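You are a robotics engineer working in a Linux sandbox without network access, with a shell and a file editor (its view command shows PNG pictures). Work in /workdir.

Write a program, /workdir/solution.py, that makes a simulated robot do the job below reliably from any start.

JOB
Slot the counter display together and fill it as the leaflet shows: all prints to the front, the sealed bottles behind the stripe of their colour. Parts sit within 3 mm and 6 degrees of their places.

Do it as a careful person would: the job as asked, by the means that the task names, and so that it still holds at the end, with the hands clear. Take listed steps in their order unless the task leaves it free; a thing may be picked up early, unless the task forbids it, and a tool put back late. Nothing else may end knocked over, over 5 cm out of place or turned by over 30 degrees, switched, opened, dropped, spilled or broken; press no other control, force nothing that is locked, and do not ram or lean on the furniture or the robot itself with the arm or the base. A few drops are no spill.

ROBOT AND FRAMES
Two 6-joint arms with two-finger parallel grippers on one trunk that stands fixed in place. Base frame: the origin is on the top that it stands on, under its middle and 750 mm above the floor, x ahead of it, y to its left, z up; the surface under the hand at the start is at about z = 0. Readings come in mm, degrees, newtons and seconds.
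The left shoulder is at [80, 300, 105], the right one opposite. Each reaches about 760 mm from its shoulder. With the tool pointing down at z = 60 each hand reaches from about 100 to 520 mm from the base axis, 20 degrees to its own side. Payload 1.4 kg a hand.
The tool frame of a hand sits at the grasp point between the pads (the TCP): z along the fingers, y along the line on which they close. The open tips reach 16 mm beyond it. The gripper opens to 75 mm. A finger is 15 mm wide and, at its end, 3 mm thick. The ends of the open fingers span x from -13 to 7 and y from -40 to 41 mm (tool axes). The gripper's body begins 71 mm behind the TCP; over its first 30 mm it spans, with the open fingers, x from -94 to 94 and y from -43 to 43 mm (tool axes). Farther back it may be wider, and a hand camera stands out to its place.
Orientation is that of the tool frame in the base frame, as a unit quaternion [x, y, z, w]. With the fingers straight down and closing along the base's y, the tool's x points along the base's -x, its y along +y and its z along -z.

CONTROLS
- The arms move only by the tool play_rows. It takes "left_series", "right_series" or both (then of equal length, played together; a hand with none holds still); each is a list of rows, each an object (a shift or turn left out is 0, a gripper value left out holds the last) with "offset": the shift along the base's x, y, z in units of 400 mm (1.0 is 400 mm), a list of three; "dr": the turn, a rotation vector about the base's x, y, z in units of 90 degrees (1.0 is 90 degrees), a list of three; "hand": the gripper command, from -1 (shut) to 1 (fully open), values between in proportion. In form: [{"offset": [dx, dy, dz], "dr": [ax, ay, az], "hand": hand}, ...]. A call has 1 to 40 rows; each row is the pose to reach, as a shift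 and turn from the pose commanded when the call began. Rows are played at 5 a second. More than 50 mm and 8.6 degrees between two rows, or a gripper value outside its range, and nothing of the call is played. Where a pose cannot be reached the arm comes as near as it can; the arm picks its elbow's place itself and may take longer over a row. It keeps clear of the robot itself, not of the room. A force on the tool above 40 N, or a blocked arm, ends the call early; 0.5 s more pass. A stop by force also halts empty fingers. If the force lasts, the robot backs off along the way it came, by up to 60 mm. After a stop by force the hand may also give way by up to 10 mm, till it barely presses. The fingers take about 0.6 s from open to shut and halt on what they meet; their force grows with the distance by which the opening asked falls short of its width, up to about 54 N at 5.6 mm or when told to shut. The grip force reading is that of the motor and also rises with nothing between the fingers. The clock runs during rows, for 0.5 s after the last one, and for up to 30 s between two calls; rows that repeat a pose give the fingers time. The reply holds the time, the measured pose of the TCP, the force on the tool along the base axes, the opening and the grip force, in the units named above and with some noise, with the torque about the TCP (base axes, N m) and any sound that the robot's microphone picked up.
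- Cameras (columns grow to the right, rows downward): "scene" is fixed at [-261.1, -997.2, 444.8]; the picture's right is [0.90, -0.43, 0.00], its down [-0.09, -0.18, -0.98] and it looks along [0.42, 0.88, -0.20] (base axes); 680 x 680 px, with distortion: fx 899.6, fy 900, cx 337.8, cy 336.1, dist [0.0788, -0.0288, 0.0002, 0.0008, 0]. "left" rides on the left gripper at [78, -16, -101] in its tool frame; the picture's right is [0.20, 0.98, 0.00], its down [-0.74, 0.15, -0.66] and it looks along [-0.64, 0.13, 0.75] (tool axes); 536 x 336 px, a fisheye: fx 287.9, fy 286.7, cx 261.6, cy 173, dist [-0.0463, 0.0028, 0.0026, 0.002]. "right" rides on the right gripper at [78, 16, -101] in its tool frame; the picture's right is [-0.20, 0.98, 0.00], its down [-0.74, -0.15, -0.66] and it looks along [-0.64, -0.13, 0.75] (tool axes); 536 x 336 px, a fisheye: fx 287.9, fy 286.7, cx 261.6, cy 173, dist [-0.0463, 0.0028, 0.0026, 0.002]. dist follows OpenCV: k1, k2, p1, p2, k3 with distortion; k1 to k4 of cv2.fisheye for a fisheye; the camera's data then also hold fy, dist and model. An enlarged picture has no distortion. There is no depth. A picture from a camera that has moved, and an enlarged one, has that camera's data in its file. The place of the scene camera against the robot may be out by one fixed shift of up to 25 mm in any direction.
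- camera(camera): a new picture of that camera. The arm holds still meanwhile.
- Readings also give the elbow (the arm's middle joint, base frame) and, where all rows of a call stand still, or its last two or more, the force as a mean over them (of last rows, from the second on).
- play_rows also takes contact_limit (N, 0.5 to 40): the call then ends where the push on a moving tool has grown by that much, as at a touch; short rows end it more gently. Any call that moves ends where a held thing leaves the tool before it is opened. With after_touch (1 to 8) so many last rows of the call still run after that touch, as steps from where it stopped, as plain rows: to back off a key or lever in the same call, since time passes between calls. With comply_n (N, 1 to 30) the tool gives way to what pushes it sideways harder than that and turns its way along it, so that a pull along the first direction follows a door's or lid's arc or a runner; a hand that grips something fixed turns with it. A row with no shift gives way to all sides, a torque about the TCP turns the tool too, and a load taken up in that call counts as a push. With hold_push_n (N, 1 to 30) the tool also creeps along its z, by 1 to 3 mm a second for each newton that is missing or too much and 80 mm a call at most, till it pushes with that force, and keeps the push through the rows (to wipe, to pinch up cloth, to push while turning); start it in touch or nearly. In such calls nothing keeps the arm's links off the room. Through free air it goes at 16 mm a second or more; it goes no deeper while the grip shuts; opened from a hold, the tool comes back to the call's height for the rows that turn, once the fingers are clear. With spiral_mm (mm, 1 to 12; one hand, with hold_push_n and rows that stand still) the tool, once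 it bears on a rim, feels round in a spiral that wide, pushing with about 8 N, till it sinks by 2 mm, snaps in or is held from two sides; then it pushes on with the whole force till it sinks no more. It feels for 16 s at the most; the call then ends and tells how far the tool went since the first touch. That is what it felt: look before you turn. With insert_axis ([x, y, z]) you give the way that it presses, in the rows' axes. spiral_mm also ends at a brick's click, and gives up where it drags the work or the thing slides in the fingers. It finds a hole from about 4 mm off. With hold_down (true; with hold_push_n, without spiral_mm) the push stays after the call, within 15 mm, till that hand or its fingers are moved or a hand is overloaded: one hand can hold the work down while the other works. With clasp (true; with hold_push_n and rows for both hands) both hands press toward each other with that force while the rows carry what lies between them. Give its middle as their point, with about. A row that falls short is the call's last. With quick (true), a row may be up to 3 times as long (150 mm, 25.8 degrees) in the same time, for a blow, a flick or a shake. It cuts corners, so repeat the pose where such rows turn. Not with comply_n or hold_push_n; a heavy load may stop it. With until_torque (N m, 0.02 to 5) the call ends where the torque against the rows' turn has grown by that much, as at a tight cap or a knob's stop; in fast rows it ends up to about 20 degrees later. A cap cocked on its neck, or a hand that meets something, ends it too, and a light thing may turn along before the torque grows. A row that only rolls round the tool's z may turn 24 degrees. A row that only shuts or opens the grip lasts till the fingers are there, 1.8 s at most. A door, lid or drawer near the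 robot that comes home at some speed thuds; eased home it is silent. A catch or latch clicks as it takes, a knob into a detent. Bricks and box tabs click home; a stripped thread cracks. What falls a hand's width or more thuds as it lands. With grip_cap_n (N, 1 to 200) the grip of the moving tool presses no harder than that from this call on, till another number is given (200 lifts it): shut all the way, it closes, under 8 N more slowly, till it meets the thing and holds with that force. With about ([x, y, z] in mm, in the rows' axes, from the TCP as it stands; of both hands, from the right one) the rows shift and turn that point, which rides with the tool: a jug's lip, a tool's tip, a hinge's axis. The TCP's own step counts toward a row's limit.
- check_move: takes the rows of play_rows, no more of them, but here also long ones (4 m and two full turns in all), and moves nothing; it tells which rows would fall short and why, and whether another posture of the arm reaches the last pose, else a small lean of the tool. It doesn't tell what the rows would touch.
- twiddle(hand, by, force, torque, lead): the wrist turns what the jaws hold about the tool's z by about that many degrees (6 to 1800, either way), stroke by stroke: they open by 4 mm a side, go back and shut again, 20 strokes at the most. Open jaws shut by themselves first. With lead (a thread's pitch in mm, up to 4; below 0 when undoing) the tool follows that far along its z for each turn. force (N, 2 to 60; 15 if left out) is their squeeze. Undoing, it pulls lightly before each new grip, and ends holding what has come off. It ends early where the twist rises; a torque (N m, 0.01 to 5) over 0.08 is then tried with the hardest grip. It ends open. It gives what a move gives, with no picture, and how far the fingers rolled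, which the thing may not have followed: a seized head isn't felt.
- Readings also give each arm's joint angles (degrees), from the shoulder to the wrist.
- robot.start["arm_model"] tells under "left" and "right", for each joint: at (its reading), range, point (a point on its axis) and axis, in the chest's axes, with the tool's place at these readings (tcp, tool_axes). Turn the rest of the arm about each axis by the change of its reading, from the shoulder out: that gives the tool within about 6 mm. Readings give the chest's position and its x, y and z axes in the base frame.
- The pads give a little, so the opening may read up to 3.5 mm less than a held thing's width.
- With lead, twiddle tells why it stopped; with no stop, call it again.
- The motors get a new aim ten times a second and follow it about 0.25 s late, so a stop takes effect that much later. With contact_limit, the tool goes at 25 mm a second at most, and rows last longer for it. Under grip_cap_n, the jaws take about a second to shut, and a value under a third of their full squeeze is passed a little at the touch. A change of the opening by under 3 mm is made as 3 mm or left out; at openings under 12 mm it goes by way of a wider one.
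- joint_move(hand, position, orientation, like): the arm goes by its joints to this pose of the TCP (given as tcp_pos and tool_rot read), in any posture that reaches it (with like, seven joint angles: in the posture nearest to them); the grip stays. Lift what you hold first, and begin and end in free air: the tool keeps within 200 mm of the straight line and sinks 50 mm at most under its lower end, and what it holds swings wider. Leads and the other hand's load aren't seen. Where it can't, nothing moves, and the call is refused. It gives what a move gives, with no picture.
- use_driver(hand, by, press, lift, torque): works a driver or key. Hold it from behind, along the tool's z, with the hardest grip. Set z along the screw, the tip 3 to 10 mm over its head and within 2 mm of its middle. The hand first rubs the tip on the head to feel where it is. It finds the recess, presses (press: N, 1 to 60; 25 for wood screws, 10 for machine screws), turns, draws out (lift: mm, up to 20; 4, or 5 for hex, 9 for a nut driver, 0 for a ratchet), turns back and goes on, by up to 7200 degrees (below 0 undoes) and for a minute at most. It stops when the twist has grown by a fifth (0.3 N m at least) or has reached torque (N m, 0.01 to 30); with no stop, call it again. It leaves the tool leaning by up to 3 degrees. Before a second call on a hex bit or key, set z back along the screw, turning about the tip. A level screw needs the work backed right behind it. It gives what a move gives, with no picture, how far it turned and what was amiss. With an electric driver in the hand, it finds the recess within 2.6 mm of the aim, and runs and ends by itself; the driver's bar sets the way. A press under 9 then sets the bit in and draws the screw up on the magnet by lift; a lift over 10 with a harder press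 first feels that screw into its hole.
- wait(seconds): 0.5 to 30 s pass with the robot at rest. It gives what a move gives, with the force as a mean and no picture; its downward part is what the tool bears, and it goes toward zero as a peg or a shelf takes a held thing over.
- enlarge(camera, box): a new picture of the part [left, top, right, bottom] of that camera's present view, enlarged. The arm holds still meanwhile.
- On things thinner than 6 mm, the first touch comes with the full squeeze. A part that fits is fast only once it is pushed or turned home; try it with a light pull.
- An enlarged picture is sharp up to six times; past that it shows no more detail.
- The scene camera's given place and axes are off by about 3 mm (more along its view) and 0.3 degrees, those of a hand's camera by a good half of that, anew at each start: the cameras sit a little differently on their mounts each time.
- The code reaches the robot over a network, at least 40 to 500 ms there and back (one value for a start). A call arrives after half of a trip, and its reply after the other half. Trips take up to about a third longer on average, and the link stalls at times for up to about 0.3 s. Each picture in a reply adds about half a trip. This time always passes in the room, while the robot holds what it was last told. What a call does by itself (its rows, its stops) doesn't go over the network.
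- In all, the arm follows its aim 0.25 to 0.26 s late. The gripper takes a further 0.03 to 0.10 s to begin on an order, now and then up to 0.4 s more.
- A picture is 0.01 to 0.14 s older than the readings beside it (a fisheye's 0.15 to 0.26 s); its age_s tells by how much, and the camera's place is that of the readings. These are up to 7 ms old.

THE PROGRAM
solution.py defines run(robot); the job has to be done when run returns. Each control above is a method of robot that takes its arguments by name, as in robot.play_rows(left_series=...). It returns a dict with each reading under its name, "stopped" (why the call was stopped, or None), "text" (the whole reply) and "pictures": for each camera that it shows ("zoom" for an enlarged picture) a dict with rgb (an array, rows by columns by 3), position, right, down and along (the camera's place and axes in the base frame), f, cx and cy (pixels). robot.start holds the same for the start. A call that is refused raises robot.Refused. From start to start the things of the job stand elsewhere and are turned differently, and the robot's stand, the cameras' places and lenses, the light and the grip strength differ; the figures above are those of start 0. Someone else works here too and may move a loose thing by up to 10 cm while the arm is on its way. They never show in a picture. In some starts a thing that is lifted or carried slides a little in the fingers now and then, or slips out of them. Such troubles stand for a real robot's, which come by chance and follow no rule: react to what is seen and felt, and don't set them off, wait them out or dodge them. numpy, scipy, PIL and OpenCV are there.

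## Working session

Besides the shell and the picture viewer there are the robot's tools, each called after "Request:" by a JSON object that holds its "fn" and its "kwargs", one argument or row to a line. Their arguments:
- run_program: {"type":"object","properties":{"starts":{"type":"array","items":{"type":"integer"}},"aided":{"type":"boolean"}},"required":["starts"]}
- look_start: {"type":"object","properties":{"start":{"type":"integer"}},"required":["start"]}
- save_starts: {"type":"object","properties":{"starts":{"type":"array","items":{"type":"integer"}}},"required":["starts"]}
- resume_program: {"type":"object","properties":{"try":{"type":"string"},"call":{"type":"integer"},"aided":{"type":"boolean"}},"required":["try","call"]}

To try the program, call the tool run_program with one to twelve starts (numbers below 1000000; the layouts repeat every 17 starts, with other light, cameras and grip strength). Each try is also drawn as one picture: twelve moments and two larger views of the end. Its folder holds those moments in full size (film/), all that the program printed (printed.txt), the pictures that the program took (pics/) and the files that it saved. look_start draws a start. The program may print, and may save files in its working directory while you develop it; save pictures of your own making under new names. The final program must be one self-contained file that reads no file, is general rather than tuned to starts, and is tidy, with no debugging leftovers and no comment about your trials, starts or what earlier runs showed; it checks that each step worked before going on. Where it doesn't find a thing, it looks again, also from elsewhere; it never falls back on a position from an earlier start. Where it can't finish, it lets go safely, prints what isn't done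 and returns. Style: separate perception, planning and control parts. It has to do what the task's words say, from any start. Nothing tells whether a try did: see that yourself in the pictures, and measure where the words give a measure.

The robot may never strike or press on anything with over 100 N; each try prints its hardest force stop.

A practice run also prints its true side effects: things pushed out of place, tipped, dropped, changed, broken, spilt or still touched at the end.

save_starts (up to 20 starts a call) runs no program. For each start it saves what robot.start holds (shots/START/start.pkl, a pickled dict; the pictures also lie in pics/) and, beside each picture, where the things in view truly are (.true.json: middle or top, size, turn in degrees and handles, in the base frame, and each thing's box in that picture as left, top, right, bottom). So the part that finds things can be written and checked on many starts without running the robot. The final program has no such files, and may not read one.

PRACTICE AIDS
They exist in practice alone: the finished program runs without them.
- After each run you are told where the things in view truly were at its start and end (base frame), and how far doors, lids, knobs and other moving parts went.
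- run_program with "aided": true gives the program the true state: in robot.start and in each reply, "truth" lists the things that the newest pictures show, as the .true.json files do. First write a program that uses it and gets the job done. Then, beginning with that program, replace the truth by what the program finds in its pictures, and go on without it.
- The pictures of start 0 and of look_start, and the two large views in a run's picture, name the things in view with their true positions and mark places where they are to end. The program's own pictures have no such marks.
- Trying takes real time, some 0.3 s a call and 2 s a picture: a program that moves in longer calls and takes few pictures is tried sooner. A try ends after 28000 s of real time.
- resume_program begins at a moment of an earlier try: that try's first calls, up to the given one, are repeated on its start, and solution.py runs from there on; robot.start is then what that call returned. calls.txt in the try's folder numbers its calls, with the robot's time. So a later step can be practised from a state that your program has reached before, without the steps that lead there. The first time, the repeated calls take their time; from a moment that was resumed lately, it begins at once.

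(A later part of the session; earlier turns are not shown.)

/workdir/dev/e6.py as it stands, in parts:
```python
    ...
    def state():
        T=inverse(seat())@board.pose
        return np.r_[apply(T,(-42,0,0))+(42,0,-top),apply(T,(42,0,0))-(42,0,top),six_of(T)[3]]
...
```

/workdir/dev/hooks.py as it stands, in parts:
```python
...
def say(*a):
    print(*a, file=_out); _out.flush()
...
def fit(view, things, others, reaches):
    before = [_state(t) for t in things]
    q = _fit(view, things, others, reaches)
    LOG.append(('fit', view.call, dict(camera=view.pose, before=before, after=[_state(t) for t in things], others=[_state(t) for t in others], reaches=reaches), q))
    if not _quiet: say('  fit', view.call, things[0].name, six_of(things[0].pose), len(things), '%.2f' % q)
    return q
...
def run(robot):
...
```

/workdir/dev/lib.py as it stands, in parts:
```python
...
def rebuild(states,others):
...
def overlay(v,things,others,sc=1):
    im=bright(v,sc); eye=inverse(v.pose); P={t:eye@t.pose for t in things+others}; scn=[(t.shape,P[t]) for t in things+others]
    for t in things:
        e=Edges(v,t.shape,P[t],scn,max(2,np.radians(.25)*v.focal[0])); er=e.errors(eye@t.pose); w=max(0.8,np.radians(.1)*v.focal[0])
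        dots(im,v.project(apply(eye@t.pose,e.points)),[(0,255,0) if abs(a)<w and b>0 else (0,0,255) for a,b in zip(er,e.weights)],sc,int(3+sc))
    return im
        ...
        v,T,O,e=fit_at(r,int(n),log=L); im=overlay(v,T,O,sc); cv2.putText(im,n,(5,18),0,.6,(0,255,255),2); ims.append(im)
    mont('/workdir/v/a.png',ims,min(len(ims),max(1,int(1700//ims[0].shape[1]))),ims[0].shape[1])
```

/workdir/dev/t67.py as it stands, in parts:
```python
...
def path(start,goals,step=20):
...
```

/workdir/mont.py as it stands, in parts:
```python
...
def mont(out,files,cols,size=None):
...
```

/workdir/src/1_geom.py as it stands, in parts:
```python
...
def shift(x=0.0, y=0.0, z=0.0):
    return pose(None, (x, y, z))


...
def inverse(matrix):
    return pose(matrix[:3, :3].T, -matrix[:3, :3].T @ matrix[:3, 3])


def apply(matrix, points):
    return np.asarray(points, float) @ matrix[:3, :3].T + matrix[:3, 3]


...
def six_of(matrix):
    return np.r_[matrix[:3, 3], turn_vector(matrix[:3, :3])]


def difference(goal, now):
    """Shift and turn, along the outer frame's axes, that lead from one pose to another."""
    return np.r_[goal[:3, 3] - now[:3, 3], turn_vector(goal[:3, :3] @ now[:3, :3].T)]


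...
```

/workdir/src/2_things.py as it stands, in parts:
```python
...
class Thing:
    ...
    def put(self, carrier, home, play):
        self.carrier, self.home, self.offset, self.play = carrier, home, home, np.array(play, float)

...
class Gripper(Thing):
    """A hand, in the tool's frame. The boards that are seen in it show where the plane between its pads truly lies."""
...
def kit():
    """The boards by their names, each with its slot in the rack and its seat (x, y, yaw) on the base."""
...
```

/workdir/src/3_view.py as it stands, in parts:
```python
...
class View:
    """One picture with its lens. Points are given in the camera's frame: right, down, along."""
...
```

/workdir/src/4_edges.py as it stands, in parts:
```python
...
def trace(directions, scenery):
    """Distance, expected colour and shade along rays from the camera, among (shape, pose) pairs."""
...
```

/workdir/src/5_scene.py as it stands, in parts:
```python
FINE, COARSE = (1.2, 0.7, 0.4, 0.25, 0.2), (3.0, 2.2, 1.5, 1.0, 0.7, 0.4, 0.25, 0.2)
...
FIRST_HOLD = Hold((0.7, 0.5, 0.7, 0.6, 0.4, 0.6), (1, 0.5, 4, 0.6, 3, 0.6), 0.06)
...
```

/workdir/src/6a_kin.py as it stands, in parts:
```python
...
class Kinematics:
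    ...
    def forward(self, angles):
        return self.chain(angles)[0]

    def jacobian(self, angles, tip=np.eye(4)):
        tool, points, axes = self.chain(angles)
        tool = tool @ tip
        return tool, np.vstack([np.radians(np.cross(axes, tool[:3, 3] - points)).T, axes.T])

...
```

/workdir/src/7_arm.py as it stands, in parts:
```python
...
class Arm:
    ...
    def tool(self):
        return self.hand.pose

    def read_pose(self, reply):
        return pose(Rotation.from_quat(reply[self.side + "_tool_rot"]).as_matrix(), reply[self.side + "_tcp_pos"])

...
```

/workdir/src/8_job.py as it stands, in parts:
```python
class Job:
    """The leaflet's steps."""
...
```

```bash
cd /workdir; cat > dev/replay.py <<'E'
"""replay.py RUN DEVRUN NPICS: feeds a final run's pictures to the dev build with a fake robot."""
import sys,glob,json,os,pickle
os.makedirs('/tmp/rp',exist_ok=True); os.chdir('/tmp/rp')
run_,dev_,NP=sys.argv[1],sys.argv[2],int(sys.argv[3])
src=''.join(open(f).read() for f in sorted(glob.glob(os.environ.get('SRC','/workdir/src')+'/*.py')))+'STOP=None\n'+os.environ.get('EXTRA','')+'\n'+open('/workdir/dev/hooks.py').read()
exec(compile(src,'sol','exec'))
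def pic(f):
    d=json.load(open(f[:-4]+'.json')); d['rgb']=cv2.imread(f)[...,::-1].copy(); return d
D='/workdir/runs/'+run_
fs=sorted(glob.glob(D+'/pics/*.png')); first=[f for f in fs if '/000_' in f]; fs=[f for f in fs if f not in first]
start=pickle.load(open('/workdir/runs/'+dev_+'/log.pkl','rb'))[0][3] if os.path.exists('/workdir/runs/'+dev_+'/log.pkl') else pickle.load(open('/workdir/shots/'+dev_+'/start.pkl','rb'))
start.pop('truth',None)
start['pictures']={f.split('_')[-1][:-4]:pic(f) for f in first}
JOB=[]
_ji=Job.__init__
def ji(s,r): _ji(s,r); JOB.append(s)
Job.__init__=ji
class Fake:
    class Refused(Exception): pass
    def __init__(s): s.start=start; s.k=0; s.state={k:v for k,v in start.items() if k!='pictures'}
    def angles_for(s,arm,tool):
        q=arm.wanted.copy()
        for _ in range(20):
            t,J=arm.kinematics.jacobian(q); q=q+np.linalg.lstsq(J,difference(tool,t),rcond=None)[0]
        return q
    def set(s,arm,q,tool):
        s.state[arm.side+'_joint angles']=np.insert(q,2,0).tolist(); s.state[arm.side+'_tcp_pos']=tool[:3,3].tolist(); s.state[arm.side+'_tool_rot']=Rotation.from_matrix(tool[:3,:3]).as_quat().tolist()
    def play_rows(s,**kw):
        side='left' if 'left_series' in kw else 'right'; arm=getattr(JOB[0],side); rows=kw[side+'_series']
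        q=arm.wanted+np.sign(arm.wanted-arm.angles)*arm.BACKLASH; tool=arm.kinematics.forward(q)
        f=fs[s.k]
        if 'zoom' in f and side=='left' or side in f:
            d=json.load(open(f[:-4]+'.json')); d['rgb']=np.zeros((4,4,3)); t=View(d).read_pose@inverse(arm.mount)
            if np.linalg.norm(difference(t,tool))<12: tool=t; q=s.angles_for(arm,t)
        s.set(arm,q,tool)
        if 'hand' in rows[0]:
            o=(rows[0]['hand']+1)*37.5
            if o==0: o=s.width(arm)
            s.state[side+'_opening']=o
        return dict(s.state,stopped=None,pictures={})
    def width(s,arm):
        return sys._getframe(5).f_locals.get('width',4)-.9 if 'width' in sys._getframe(5).f_locals else 3.1
    def give(s,key):
        f=fs[s.k]; s.k+=1
        if s.k>NP or key not in f: raise RuntimeError('end of replay at %s (asked %s)'%(f,key))
        say('  PIC',os.path.basename(f),'= call',ROBOT.n)
        return dict(s.state,stopped=None,pictures={key:pic(f)})
    def camera(s,camera): return s.give(camera)
    def enlarge(s,camera,box): return s.give('zoom')
run(Fake())
E
OMP_NUM_THREADS=1 timeout 550 python3 dev/replay.py 035_start115 036_start115 36; cut -c1-200 /tmp/rp/trace.txt | grep -v "^  move\|search\|FIND" | sed -n '/STEP 1/,$p' | tail -n +12
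```

```text
, line 1942, in g
  File "sol", line 1527, in watch
  File "sol", line 1340, in look
  File "sol", line 1910, in call
  File "/workdir/dev/replay.py", line 49, in enlarge
    def enlarge(s,camera,box): return s.give('zoom')
                                      ~~~~~~^^^^^^^^
  File "/workdir/dev/replay.py", line 45, in give
    if s.k>NP or key not in f: raise RuntimeError('end of replay at %s (asked %s)'%(f,key))
                               ^^^^^^^^^^^^^^^^^^^^^^^^^^^^^^^^^^^^^^^^^^^^^^^^^^^^^^^^^^^^
RuntimeError: end of replay at /workdir/runs/035_start115/pics/129_zoom.png (asked zoom)

  best_of 22 rack 1 0.66 play 4 [ 0.6 -0.4 -1.5  0.2  0.1  0. ]
  best_of 22 base 1 0.75 play 4 [ 0.7  0.7 -1.3 -0.5 -0.2  0.1]
  calibrated [ 0.2  0.2 -1.2 -1.   2.1 -0.2 -0.  -0.1  0.4 -0.2  0.1  0.1  1.2  0.1  0.   0.  -0.8  1.7 -3. ] [292.  243.5  -0.4   0.3   0.1  -0.1] [351.4  43.6   0.    0.    0.   -0.1]
  PIC 033_right.png = call 24
  fit 24 rack [352.8  42.   -2.3  -0.1   0.3  -0.3] 9 0.80
  PIC 036_right.png = call 27
  fit 27 rack [353.3  41.7  -2.7   0.1   0.1  -0.4] 9 0.72
  grip 29 r 3.15 [0.1 0.5 0.3]
STEP 2 fit the left side board call 31 t 0.0
  PIC 045_left.png = call 34
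  fit 34 rack [353.7  41.1   3.8  -0.4   0.1  -0.3] 8 0.64
  PIC 048_left.png = call 37
  fit 37 rack [354.4  40.3   3.6  -0.6  -0.   -0.4] 8 0.50
  best_of 37 rack 5 0.51 play 4 [ 0.  0. -0. -0.  0. -0.]
  grip 39 l 3.1 [-0.1 -1.  -0.7]
  PIC 056_left.png = call 43
  fit 43 base [293.2 244.2  -1.9   0.4  -0.2  -0.2] 1 0.78
  best_of 43 lsb 1 0.03 play 0.7 [ 0.  0.  0. -0.  0. -0.]
    at [-2.9 -1.  58.2 -2.9 -0.7 56.8] rot [-0.1  0.9  0.2] hand [ -3.4  -0.   58.    0.  -19.4   0. ] F [-0.1 -1.  -0.7]
  PIC 058_zoom.png = call 47
  fit 47 base [294.  245.4  -1.    0.4  -0.2   0. ] 1 0.83
  best_of 47 lsb 1 0.01 play 0.7 [-0. -0. -0. -0. -0.  0.]
  best_of 47 lsb 14 0.65 play 1 [-2.6  1.4  7.8  0.5 -1.8 -0.1]
    plane [0.93, -0.49, 0.24] [0.93, -0.49, 0.24]
    at [-4.6  2.7 55.3 -4.6  2.5 57.6] rot [ 0.5 -1.6 -0.1] hand [  0.8  -0.9  50.2  -0.5 -17.6   0.2] F [-0.1 -1.  -0.7]
  PIC 061_zoom.png = call 49
  fit 49 base [293.7 244.4  -0.4   0.4  -0.2  -0.2] 1 0.82
  best_of 49 lsb 1 0.62 play 0.7 [ 0. -0. -0. -0. -0. -0.]
  best_of 49 lsb 14 0.62 play 1 [-2.7  0.1  6.8 -0.1 -1.2  0. ]
    plane [0.92, -0.47, 0.28] [0.92, -0.48, 0.26]
    at [ 0.2  0.6 52.3  0.2  1.  52.5] rot [ 0.2 -0.1  0.3] hand [  0.8  -0.9  50.2  -0.5 -17.6   0.2] F [-0.1 -1.  -0.7]
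  PIC 065_zoom.png = call 53
  fit 53 base [294.  244.6  -0.8   0.3  -0.1   0.2] 1 0.80
  best_of 53 lsb 1 0.62 play 0.7 [ 0. -0. -0. -0. -0. -0.]
  best_of 53 lsb 14 0.62 play 1 [-2.7  0.1  6.8 -0.1 -1.2  0. ]
    plane [0.91, -0.46, 0.28] [0.92, -0.47, 0.28]
    at [ 3.1  1.1 47.4  3.1  1.3 48.9] rot [-0.1 -1.   0.1] hand [  0.8  -0.9  50.2  -0.5 -17.6   0.2] F [-0.1 -1.  -0.7]
  PIC 068_zoom.png = call 57
  fit 57 base [293.3 242.8  -0.8   0.5  -0.1  -0.5] 1 0.84
  best_of 57 lsb 1 0.66 play 0.7 [ 0.  0. -0.  0. -0.  0.]
  best_of 57 lsb 14 0.66 play 1 [-2.5  0.   7.8  0.  -1.9 -0. ]
    plane [0.92, -0.48, 0.28] [0.92, -0.47, 0.28]
    at [ 3.5  1.  47.2  3.5  1.2 48.8] rot [ 0.2 -1.   0.1] hand [  0.8  -0.9  50.3  -0.5 -17.6   0.2] F [-0.1 -1.  -0.7]
  PIC 072_zoom.png = call 61
  fit 61 base [293.6 243.9  -0.9   0.4  -0.1  -0.2] 1 0.81
  best_of 61 lsb 1 0.64 play 0.7 [ 0.  0. -0.  0. -0.  0.]
  best_of 61 lsb 14 0.64 play 1 [-2.7  0.1  7.1 -0.  -1.4  0. ]
    plane [0.91, -0.48, 0.28] [0.92, -0.48, 0.28]
    at [ 3.7  1.4 47.2  3.7  1.2 48.8] rot [ 0.3 -1.1 -0.1] hand [  0.8  -0.9  50.3  -0.5 -17.6   0.2] F [-0.1 -1.  -0.7]
  PIC 076_zoom.png = call 64
  fit 64 base [293.5 243.8  -1.    0.3  -0.1  -0.2] 1 0.82
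  best_of 64 lsb 1 0.61 play 0.7 [ 0.   0.  -0.1  0.  -0.   0. ]
  best_of 64 lsb 14 0.61 play 1 [-2.4  0.   7.8  0.  -2.  -0. ]
    plane [0.91, -0.49, 0.28] [0.92, -0.48, 0.28]
    at [ 4.   1.  46.9  4.   1.1 48.8] rot [ 0.3 -1.2  0.1] hand [  0.8  -0.9  50.3  -0.5 -17.6   0.2] F [-0.1 -1.  -0.7]
  PIC 079_zoom.png = call 67
  fit 67 base [293.2 243.4  -0.9   0.3  -0.   -0.3] 1 0.79
  best_of 67 lsb 1 0.61 play 0.7 [ 0.   0.  -0.1  0.  -0.   0. ]
  best_of 67 lsb 14 0.61 play 1 [-2.4  0.   7.8  0.  -2.  -0. ]
    plane [0.91, -0.51, 0.28] [0.91, -0.48, 0.28]
    at [ 4.2  1.2 46.7  4.2  1.  48.7] rot [ 0.3 -1.4 -0.1] hand [  0.8  -0.9  50.3  -0.5 -17.6   0.2] F [-0.1 -1.  -0.7]
  PIC 082_zoom.png = call 69
  fit 69 base [293.5 242.9  -1.8   0.3  -0.   -0.4] 1 0.83
  best_of 69 lsb 1 0.62 play 0.7 [ 0.   0.  -0.1  0.  -0.   0. ]
  best_of 69 lsb 14 0.62 play 1 [-2.6  0.1  6.8 -0.  -1.3  0. ]
    plane [0.91, -0.52, 0.27] [0.91, -0.49, 0.28]
    at [ 4.6  0.7 45.2  4.5  0.9 48.8] rot [ 0.4 -2.5  0.2] hand [  0.8  -0.9  50.3  -0.6 -17.6   0.2] F [-0.1 -1.  -0.7]
  PIC 085_zoom.png = call 72
  fit 72 base [293.5 243.6  -1.    0.3  -0.   -0.1] 1 0.80
  best_of 72 lsb 1 0.56 play 0.7 [ 0.   0.  -0.1  0.  -0.   0. ]
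  best_of 72 lsb 14 0.56 play 1 [-2.4  0.   7.7  0.  -2.   0. ]
    at [ 5.2  0.9 46.6  5.2  0.9 48.8] rot [ 0.3 -1.5 -0. ] hand [  0.8  -0.9  50.3  -0.6 -17.6   0.2] F [-0.1 -1.  -0.7]
  PIC 089_zoom.png = call 75
  fit 75 base [293.  242.8  -1.1   0.3   0.   -0.5] 1 0.79
  best_of 75 lsb 1 0.60 play 0.7 [ 0.   0.  -0.1  0.  -0.   0. ]
  best_of 75 lsb 14 0.60 play 1 [-2.4  0.   7.8  0.  -2.1  0. ]
    at [ 5.3  0.9 46.6  5.3  0.9 48.8] rot [ 0.1 -1.5 -0. ] hand [  0.8  -0.9  50.3  -0.5 -17.6   0.2] F [-0.1 -1.  -0.7]
  PIC 093_zoom.png = call 78
  fit 78 base [293.5 243.4  -0.9   0.2   0.   -0.1] 1 0.82
  best_of 78 lsb 1 0.61 play 0.7 [ 0.   0.  -0.1  0.  -0.   0. ]
  best_of 78 lsb 14 0.62 play 1 [-2.4  0.   7.8  0.  -2.   0. ]
    plane [0.91, -0.51, 0.25] [0.91, -0.49, 0.28]
    at [ 5.4  0.4 46.6  5.3  0.8 48.8] rot [ 0.1 -1.5  0.3] hand [  0.8  -0.9  50.3  -0.5 -17.6   0.2] F [-0.1 -1.  -0.7]
  PIC 097_zoom.png = call 81
  fit 81 base [293.1 243.6  -1.1   0.3   0.1  -0.2] 1 0.78
  best_of 81 lsb 1 0.57 play 0.7 [ 0.   0.  -0.1  0.  -0.   0. ]
  best_of 81 lsb 14 0.58 play 1 [-2.5  0.   7.7  0.  -1.9  0. ]
    at [ 5.5  0.9 46.5  5.4  0.7 48.7] rot [ 0.2 -1.5 -0.2] hand [  0.8  -0.9  50.3  -0.6 -17.6   0.2] F [-0.1 -1.  -0.7]
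  PIC 101_zoom.png = call 84
  fit 84 base [293.  243.2  -1.2   0.3   0.1  -0.3] 1 0.78
  best_of 84 lsb 1 0.58 play 0.7 [ 0.   0.  -0.1  0.  -0.   0. ]
  best_of 84 lsb 14 0.58 play 1 [-2.4  0.   7.7  0.  -2.   0. ]
    at [ 5.5  0.8 46.4  5.5  0.6 48.7] rot [ 0.2 -1.5 -0.1] hand [  0.9  -0.9  50.3  -0.6 -17.6   0.2] F [-0.1 -1.  -0.7]
  PIC 103_zoom.png = call 86
  fit 86 base [293.3 243.2  -2.    0.4   0.1  -0.5] 1 0.80
  best_of 86 lsb 1 0.60 play 0.7 [-0.   0.  -0.1  0.  -0.   0. ]
  best_of 86 lsb 14 0.61 play 1 [-2.4  0.   7.7  0.  -2.   0. ]
    plane [0.91, -0.52, 0.25] [0.91, -0.49, 0.28]
    at [ 5.8  0.8 44.6  5.7  0.6 48.7] rot [ 0.3 -2.8 -0.2] hand [  0.9  -0.9  50.3  -0.6 -17.6   0.2] F [-0.1 -1.  -0.7]
  PIC 106_zoom.png = call 89
  fit 89 base [293.  243.5  -1.    0.3   0.   -0.1] 1 0.79
  best_of 89 lsb 1 0.59 play 0.7 [-0.   0.  -0.1  0.  -0.   0. ]
  best_of 89 lsb 14 0.59 play 1 [-2.6  0.1  7.  -0.  -1.5  0. ]
    at [ 6.5  0.7 46.4  6.5  0.5 48.5] rot [ 0.1 -1.5 -0.1] hand [  0.9  -0.9  50.3  -0.6 -17.6   0.2] F [-0.1 -1.  -0.7]
  PIC 110_zoom.png = call 93
  fit 93 base [292.7 242.   -1.1   0.2   0.   -0.6] 1 0.83
  best_of 93 lsb 1 0.64 play 0.7 [ 0.   0.  -0.1  0.  -0.1  0.1]
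  best_of 93 lsb 14 0.64 play 1 [-2.2  0.   7.8  0.  -2.2  0. ]
    plane [0.91, -0.56, 0.23] [0.91, -0.49, 0.28]
    at [ 6.5  0.6 46.2  6.5  0.4 48.6] rot [ 0.5 -1.7 -0.1] hand [  0.8  -0.9  50.3  -0.6 -17.5   0.1] F [-0.1 -1.  -0.7]
  PIC 113_zoom.png = call 97
  fit 97 base [293.1 244.4  -1.1   0.4   0.    0.1] 1 0.81
  best_of 97 lsb 1 0.61 play 0.7 [ 0.   0.  -0.1  0.  -0.1  0. ]
  best_of 97 lsb 14 0.61 play 1 [-2.2  0.   7.8  0.  -2.2 -0. ]
    plane [0.91, -0.54, 0.24] [0.91, -0.5, 0.27]
    at [ 6.6  0.6 45.9  6.6  0.5 48.4] rot [ 0.1 -1.7 -0.1] hand [  0.9  -0.9  50.3  -0.6 -17.5   0.2] F [-0.1 -1.  -0.7]
  PIC 116_zoom.png = call 100
  fit 100 base [293.4 244.4  -1.1   0.3   0.1   0.1] 1 0.83
  best_of 100 lsb 1 0.60 play 0.7 [-0.   0.  -0.1  0.  -0.   0. ]
  best_of 100 lsb 14 0.61 play 1 [-2.6  0.1  7.  -0.  -1.5  0. ]
    plane [0.91, -0.52, 0.25] [0.91, -0.51, 0.27]
    at [ 6.6  0.4 46.1  6.5  0.3 48.6] rot [ 0.2 -1.7 -0.1] hand [  0.9  -0.9  50.3  -0.6 -17.6   0.2] F [-0.1 -1.  -0.7]
  PIC 121_zoom.png = call 103
  fit 103 base [292.9 242.8  -1.3   0.4   0.1  -0.4] 1 0.80
  best_of 103 lsb 1 0.57 play 0.7 [-0.  -0.  -0.1 -0.  -0.1  0. ]
  best_of 103 lsb 14 0.57 play 1 [-2.2 -0.   7.8 -0.  -2.2 -0. ]
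    at [ 6.7  0.4 45.9  6.6  0.3 48.5] rot [-0.  -1.7 -0. ] hand [  0.9  -0.9  50.3  -0.5 -17.5   0.2] F [-0.1 -1.  -0.7]
  PIC 123_zoom.png = call 105
  fit 105 base [293.4 244.6  -1.9   0.4   0.1  -0.1] 1 0.82
  best_of 105 lsb 1 0.56 play 0.7 [-0.  -0.  -0.1 -0.  -0.1  0. ]
  best_of 105 lsb 14 0.57 play 1 [-2.2 -0.   7.8 -0.  -2.3 -0. ]
    at [ 7.   0.3 44.1  6.9  0.3 48.5] rot [ 0.1 -3.   0. ] hand [  0.9  -0.9  50.3  -0.5 -17.5   0.2] F [-0.1 -1.  -0.7]
  PIC 126_zoom.png = call 108
  fit 108 base [292.8 243.1  -1.    0.3   0.1  -0.2] 1 0.81
  best_of 108 lsb 1 0.58 play 0.7 [-0.  -0.  -0.1 -0.  -0.1  0. ]
  best_of 108 lsb 14 0.58 play 1 [-2.3 -0.   7.7 -0.  -2.1 -0. ]
    at [ 7.5  0.2 45.   7.5  0.3 48.5] rot [ 0.  -2.4  0.1] hand [  0.9  -0.9  50.4  -0.5 -17.5   0.2] F [-0.1 -1.  -0.7]
Traceback (most recent call last):
  File "sol", line 2038, in f
  File "sol", line 1646, in fit_board
  File "sol", line 1597, in put_in
  File "sol", line 1568, in lower
  File "sol", line 1965, in pass_gate
  File "sol", line 1550, in pass_gate
  File "sol", line 1538, in hover
  File "sol", line 1942, in g
  File "sol", line 1527, in watch
  File "sol", line 1340, in look
  File "sol", line 1910, in call
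  File "/workdir/dev/replay.py", line 49, in enlarge
    def enlarge(s,camera,box): return s.give('zoom')
                                      ~~~~~~^^^^^^^^
  File "/workdir/dev/replay.py", line 45, in give
    if s.k>NP or key not in f: raise RuntimeError('end of replay at %s (asked %s)'%(f,key))
                               ^^^^^^^^^^^^^^^^^^^^^^^^^^^^^^^^^^^^^^^^^^^^^^^^^^^^^^^^^^^^
RuntimeError: end of replay at /workdir/runs/035_start115/pics/129_zoom.png (asked zoom)

END call 112 t 0.0 cpu 83.593725895
```

```bash
cd /workdir; cut -c1-200 /tmp/rp/trace.txt | grep -v "^  move\|search\|FIND" | sed -n '1,/STEP 1/p'; cat > dev/t90.py <<'E'
from lib import *
L=pickle.load(open('/tmp/rp/log.pkl','rb'))
m={}
for l in open('/tmp/rp/trace.txt'):
    if 'PIC' in l: w=l.split(); m[int(w[-1])]=w[1]
run=sys.argv[1]; ims=[]
for n in map(int,sys.argv[2:]):
    f=f'/workdir/runs/{run}/pics/'+m[n]; d=json.load(open(f[:-4]+'.json')); d['rgb']=cv2.imread(f)[...,::-1].copy()
    es=[e for e in L if e[0]=='fit' and e[1]==n]
    v=View(d); v.pose=es[0][2]['camera']
    eb=[e for e in es if e[2]['after'][0]['name']=='base']; esg=[e for e in es if e[2]['after'][0]['name']!='base']
    T=[];O=None
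    if eb: e=max(eb,key=lambda e:e[3]); T,O=rebuild(e[2]['after'],e[2]['others'])
    for e in esg: print(n,six_of(e[2]['before'][0]['offset']),six_of(e[2]['after'][0]['offset']),'%.2f'%e[3])
    if esg:
        e=max(esg,key=lambda e:e[3]); S,O2=rebuild(e[2]['after'],e[2]['others']); T=T+S; O=[o for o in (O or O2) if o.name!=S[0].name]
    im=overlay(v,T,O,800/v.width); cv2.putText(im,str(n),(5,18),0,.6,(0,255,255),2); ims.append(im)
mont('/workdir/v/a.png',ims,2,800)
E
cd dev; python3 t90.py 035_start115 43 47
```

```text
STEP 0 find the base and the rack call 0 t 0.0
  PIC 004_left.png = call 4
  best_of 4 base 1 0.82 play 20 [ 0.2  1.3 -0.9  0.8  1.7 -0.5]
  best_of 4 rack 1 0.68 play 20 [ 1.6 -2.9 -6.9  0.9  1.6 -0.3]
  best_of 4 base 2 0.82 play 20 [-0.  -0.  -0.9  0.8  1.7 -0. ]
  best_of 4 rack 2 0.68 play 20 [ 2.  -2.1 -1.6  0.2 -0.1 -0. ]
  PIC 008_left.png = call 6
  best_of 6 base 1 0.55 play 20 [-1.8 -4.3 -0.5 -0.6  0.6 -0.3]
  best_of 6 rack 2 0.59 play 20 [ 0.5  0.4  1.7 -0.8 -0.9  0. ]
  PIC 011_left.png = call 8
  best_of 8 base 1 0.36 play 4 [ 0.2  1.5  1.2  0.3 -0.   0.3]
  best_of 8 base 2 0.86 play 20 [-0.8  1.4  1.2  0.4  0.   0.3]
  best_of 8 rack 1 0.46 play 4 [ 0.1  1.   1.1 -0.3 -0.4 -0.1]
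  best_of 8 rack 2 0.48 play 20 [ 0.  -2.5  2.1 -0.4 -1.3 -0.5]
  PIC 014_left.png = call 10
  best_of 10 base 1 0.40 play 4 [-0.3 -0.6  0.6  0.  -0.   0. ]
  best_of 10 base 2 0.80 play 20 [-13.8  -8.9   1.5   1.8   0.1   3.2]
  best_of 10 rack 1 0.73 play 4 [-0.4  2.3  1.6  0.1  0.6  0.4]
  PIC 017_left.png = call 12
  best_of 12 base 1 0.74 play 4 [-0.6  2.5  0.1  0.4  0.2  0.1]
  best_of 12 rack 1 0.55 play 4 [-0.5  0.8 -0.8  0.1 -0.   0. ]
  calibrated [ 0.  -1.3 -0.7 -0.4 -0.1  2.2  0.1  0.   0.1 -0.   0.4  3.2 -0.1  0.3 -0.1 -0.2 -0.   0.   0.5] [292.9 242.2   0.    0.    0.   -0.3] [351.4  43.6   0.    0.    0.   -0.1]
  PIC 018_left.png = call 13
  fit 13 base [292.  243.5  -0.4   0.3   0.1  -0.1] 1 0.75
STEP 1 take up the sign call 13 t 0.0
43 [  16.08    0.     55.87    0.   -160.58   -0.  ] [  16.05    0.01   55.85    0.01 -160.57   -0.  ] 0.03
47 [  16.08    0.     55.87    0.   -160.58   -0.  ] [  16.08   -0.01   55.87   -0.01 -160.58   -0.01] 0.01
47 [  16.08    0.     55.87    0.   -160.58   -0.  ] [  15.86    0.04   54.5     0.03 -160.27   -0.03] 0.03
47 [  17.08   -0.     58.7     0.   -160.58   -0.  ] [  17.      0.01   58.31    0.01 -160.5    -0.01] 0.01
47 [  18.07   -0.     61.53    0.   -160.58   -0.  ] [  18.     -0.04   61.44   -0.03 -160.59   -0.01] 0.01
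47 [  15.08    0.     53.04    0.   -160.58   -0.  ] [  15.06   -0.04   53.27   -0.03 -160.66   -0.  ] 0.02
47 [  20.73   -0.     56.45    0.   -156.58   -0.  ] [  20.49    0.02   55.34    0.01 -156.32   -0.02] 0.03
47 [  12.67   -0.     58.78    0.   -164.58   -0.  ] [  12.17    0.     58.58   -0.   -164.96   -0.01] 0.02
47 [  23.7     0.     53.09    0.   -152.58   -0.  ] [  23.9     0.02   53.36    0.01 -152.53    0.04] 0.02
47 [  18.52    0.     50.77    0.   -160.58   -0.  ] [  15.96    1.41   47.61    0.24 -162.4     0.75] 0.65
47 [  10.98    0.     53.43    0.   -160.58   -0.  ] [  10.98   -0.01   53.53   -0.01 -160.6     0.  ] 0.02
47 [  19.85    0.     54.54    0.   -160.58   -0.  ] [  20.87    0.55   54.04    0.7  -159.95    0.02] 0.12
47 [  12.31   -0.     57.2     0.   -160.58   -0.  ] [  12.42   -0.04   57.7    -0.03 -160.63    0.02] 0.01
47 [  21.18   -0.     58.31    0.   -160.58   -0.  ] [  21.25    0.07   58.3     0.05 -160.56    0.01] 0.01
47 [  13.64   -0.     60.97    0.   -160.58   -0.  ] [  13.39    0.05   60.03    0.03 -160.47   -0.  ] 0.02
47 [  16.08    0.     55.87    0.   -160.58   -0.  ] [  15.86    0.04   54.5     0.03 -160.27   -0.03] 0.03
```

View /workdir/v/a.png

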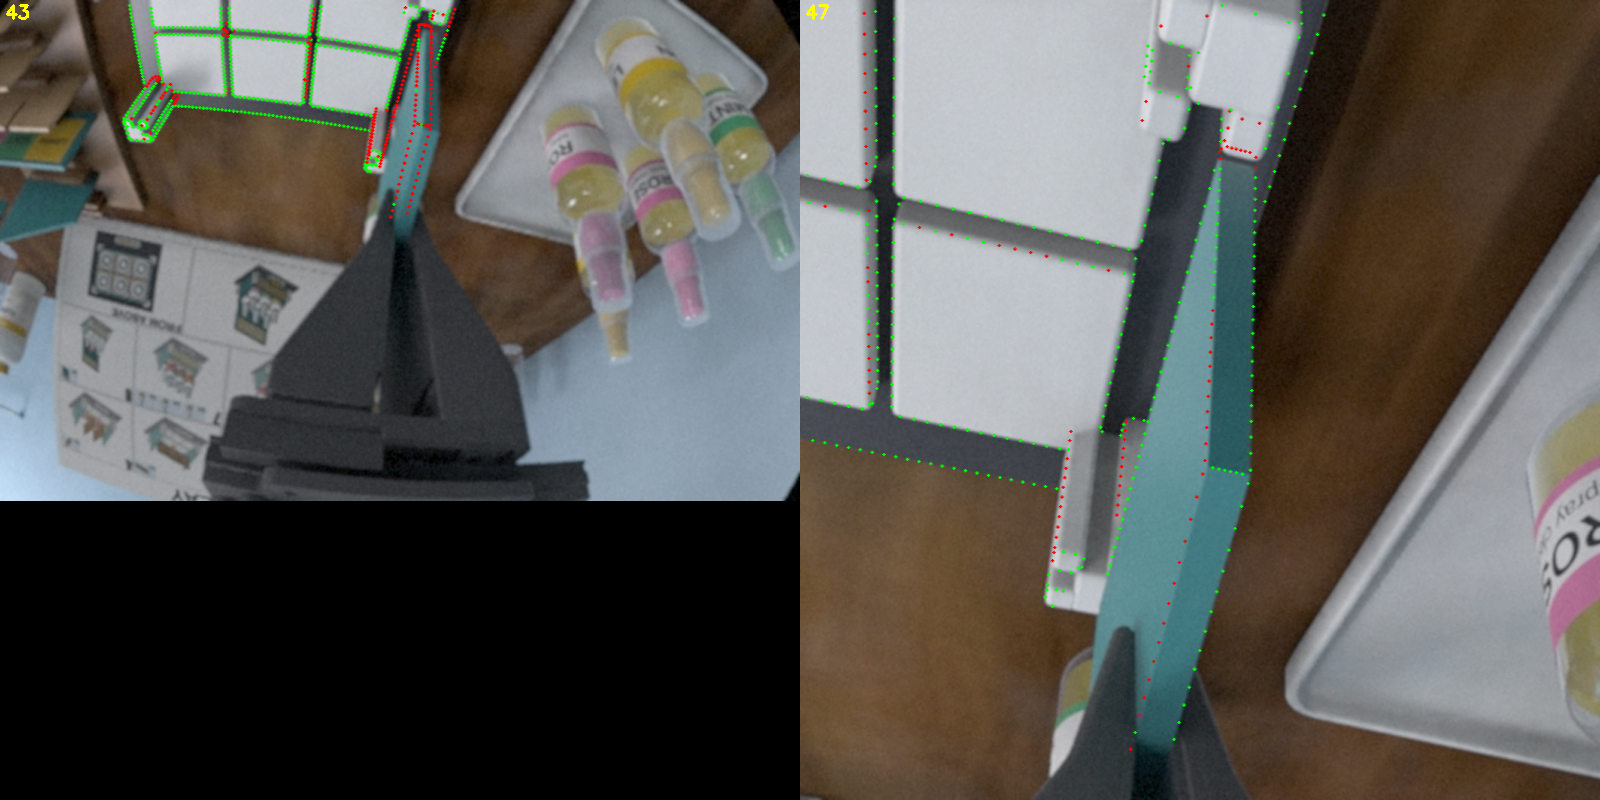

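```bash
cd /workdir/dev; cat > t91.py <<'E'
from lib import *
L=pickle.load(open('/tmp/rp/log.pkl','rb'))
m={}
for l in open('/tmp/rp/trace.txt'):
    if 'PIC' in l: w=l.split(); m[int(w[-1])]=w[1]
run=sys.argv[1]; ims=[]
taken=[e for e in L if e[0]=='fit' and e[2]['after'][0]['name']=='left side board'][0][2]['before'][0]['offset']
for n in map(int,sys.argv[2:]):
    f=f'/workdir/runs/{run}/pics/'+m[n]; d=json.load(open(f[:-4]+'.json')); d['rgb']=cv2.imread(f)[...,::-1].copy()
    es=[e for e in L if e[0]=='fit' and e[1]==n]
    v=View(d); v.pose=es[0][2]['camera']
    base=[e for e in es if e[2]['after'][0]['name']=='base'][-1][2]['after'][0]['pose']
    e=[e for e in es if e[2]['after'][0]['name']!='base'][0]
    (b,),O=rebuild(e[2]['after'],e[2]['others'])
    h=Gripper(); h.offset=b.carrier.offset; b.carrier=h
    seat=kit()['left side board'].seat
    for play in (FIRST_HOLD.play,(1.5,1.5,2,.6,.6,.6),(3,3,4,1,2,1)):
      for a in np.arange(-1,4.1,1):
        b.put(h,shift(y=a)@taken,play); q=fit(v,[b],O,FINE)
        print(n,play[0],a,'%.2f'%q,six_of(inverse(taken)@b.offset),apply(inverse(base@seat)@b.pose,[(-42,0,0),(42,0,0)]).ravel())
E
OMP_NUM_THREADS=1 python3 t91.py 035_start115 47 86
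```

```text
47 0.7 -1.0 0.01 [ 0.   -1.03 -0.01 -0.   -0.    0.02] [-43.98   0.14  48.75  40.02   0.16  48.41]
47 0.7 0.0 0.01 [-0.   -0.01 -0.   -0.01 -0.    0.  ] [-43.98   1.17  48.75  40.01   1.17  48.42]
47 0.7 1.0 0.44 [-0.36  2.29  0.06  0.37 -0.02 -0.01] [-44.34   3.48  48.8   39.66   3.46  48.49]
47 0.7 2.0 0.65 [ 0.26  2.27  0.58 -0.22  0.05  0.14] [-43.72   3.35  49.37  40.28   3.55  48.96]
47 0.7 3.0 0.65 [ 0.4   2.32  0.27 -0.29  0.03  0.2 ] [-43.58   3.35  49.04  40.42   3.64  48.66]
47 0.7 4.0 0.32 [ 0.02  2.39 -0.23 -0.95 -0.01  0.16] [-43.96   3.45  48.52  40.04   3.68  48.2 ]
47 1.5 -1.0 0.01 [-0.02 -1.05 -0.05 -0.   -0.    0.  ] [-44.     0.13  48.71  40.     0.13  48.37]
47 1.5 0.0 0.68 [-0.19  2.15  1.61 -0.14  0.11  0.12] [-44.16   3.25  50.45  39.84   3.41  49.95]
47 1.5 1.0 0.68 [-0.12  2.17  1.5  -0.15  0.13  0.12] [-44.1    3.26  50.36  39.9    3.43  49.83]
47 1.5 2.0 0.68 [-0.05  2.18  1.39 -0.16  0.15  0.12] [-44.03   3.28  50.26  39.97   3.45  49.7 ]
47 1.5 3.0 0.68 [ 0.02  2.2   1.28 -0.18  0.17  0.13] [-43.96   3.29  50.16  40.04   3.47  49.58]
47 1.5 4.0 0.69 [ 0.08  2.21  1.17 -0.19  0.19  0.14] [-43.9    3.3   50.07  40.1    3.49  49.45]
47 3 -1.0 0.02 [ 0.36 -0.31  0.98 -0.    0.13 -0.03] [-43.62   0.89  49.83  40.38   0.84  49.3 ]
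47 3 0.0 0.68 [-0.51  2.15  1.62 -0.15  0.32  0.19] [-44.48   3.2   50.61  39.51   3.46  49.8 ]
47 3 1.0 0.68 [-0.48  2.16  1.56 -0.15  0.34  0.19] [-44.45   3.21  50.57  39.54   3.47  49.73]
47 3 2.0 0.68 [-0.45  2.17  1.46 -0.16  0.38  0.19] [-44.43   3.22  50.49  39.57   3.49  49.6 ]
47 3 3.0 0.68 [-0.43  2.18  1.37 -0.17  0.41  0.2 ] [-44.4    3.22  50.43  39.59   3.5   49.49]
47 3 4.0 0.68 [-0.41  2.19  1.32 -0.18  0.42  0.2 ] [-44.38   3.23  50.39  39.61   3.51  49.43]
86 0.7 -1.0 0.01 [ 0.01 -1.03  0.   -0.01  0.    0.02] [-33.46  -1.75  38.27  50.53  -1.86  39.63]
86 0.7 0.0 0.02 [ 0.    0.01  0.01 -0.01  0.   -0.  ] [-33.46  -0.69  38.27  50.52  -0.83  39.64]
86 0.7 1.0 0.39 [-0.36  2.3   0.05  0.44 -0.01  0.  ] [-33.82   1.6   38.29  50.17   1.47  39.67]
86 0.7 2.0 0.62 [ 0.28  2.26  0.55 -0.19  0.04  0.12] [-33.19   1.47  38.83  50.8    1.51  40.14]
86 0.7 3.0 0.61 [ 0.41  2.31  0.22 -0.25  0.01  0.19] [-33.06   1.46  38.49  50.93   1.61  39.83]
86 0.7 4.0 0.00 [-0.    4.   -0.01 -0.   -0.    0.  ] [-33.47   3.3   38.24  50.52   3.16  39.6 ]
86 1.5 -1.0 0.01 [ 0.07 -1.07  0.09 -0.01  0.    0.01] [-33.41  -1.78  38.36  50.58  -1.9   39.72]
86 1.5 0.0 0.03 [ 0.44  0.25  0.82  0.01  0.04 -0.02] [-33.05  -0.44  39.13  50.94  -0.61  40.43]
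86 1.5 1.0 0.64 [ 0.04  2.17  1.32 -0.13  0.04  0.1 ] [-33.45   1.4   39.6   50.54   1.42  40.9 ]
86 1.5 2.0 0.64 [ 0.12  2.19  1.19 -0.14  0.06  0.11] [-33.36   1.41  39.48  50.63   1.44  40.76]
86 1.5 3.0 0.65 [ 0.22  2.21  1.06 -0.16  0.07  0.11] [-33.26   1.43  39.36  50.73   1.46  40.63]
86 1.5 4.0 0.65 [ 0.3   2.22  0.94 -0.18  0.08  0.12] [-33.18   1.44  39.25  50.81   1.48  40.5 ]
86 3 -1.0 0.02 [ 0.28 -0.29  0.85  0.02  0.13 -0.04] [-33.2   -0.96  39.22  50.79  -1.15  40.39]
86 3 0.0 0.65 [-0.16  2.14  1.6  -0.11  0.01  0.12] [-33.65   1.36  39.85  50.34   1.4   41.21]
86 3 1.0 0.65 [-0.14  2.15  1.51 -0.12  0.05  0.13] [-33.63   1.36  39.79  50.36   1.42  41.08]
86 3 2.0 0.64 [-0.13  2.16  1.43 -0.13  0.08  0.14] [-33.62   1.36  39.74  50.37   1.43  40.98]
86 3 3.0 0.64 [-0.09  2.17  1.34 -0.14  0.11  0.15] [-33.58   1.37  39.67  50.41   1.45  40.87]
86 3 4.0 0.65 [-0.06  2.18  1.25 -0.15  0.14  0.15] [-33.55   1.38  39.61  50.44   1.46  40.76]
```

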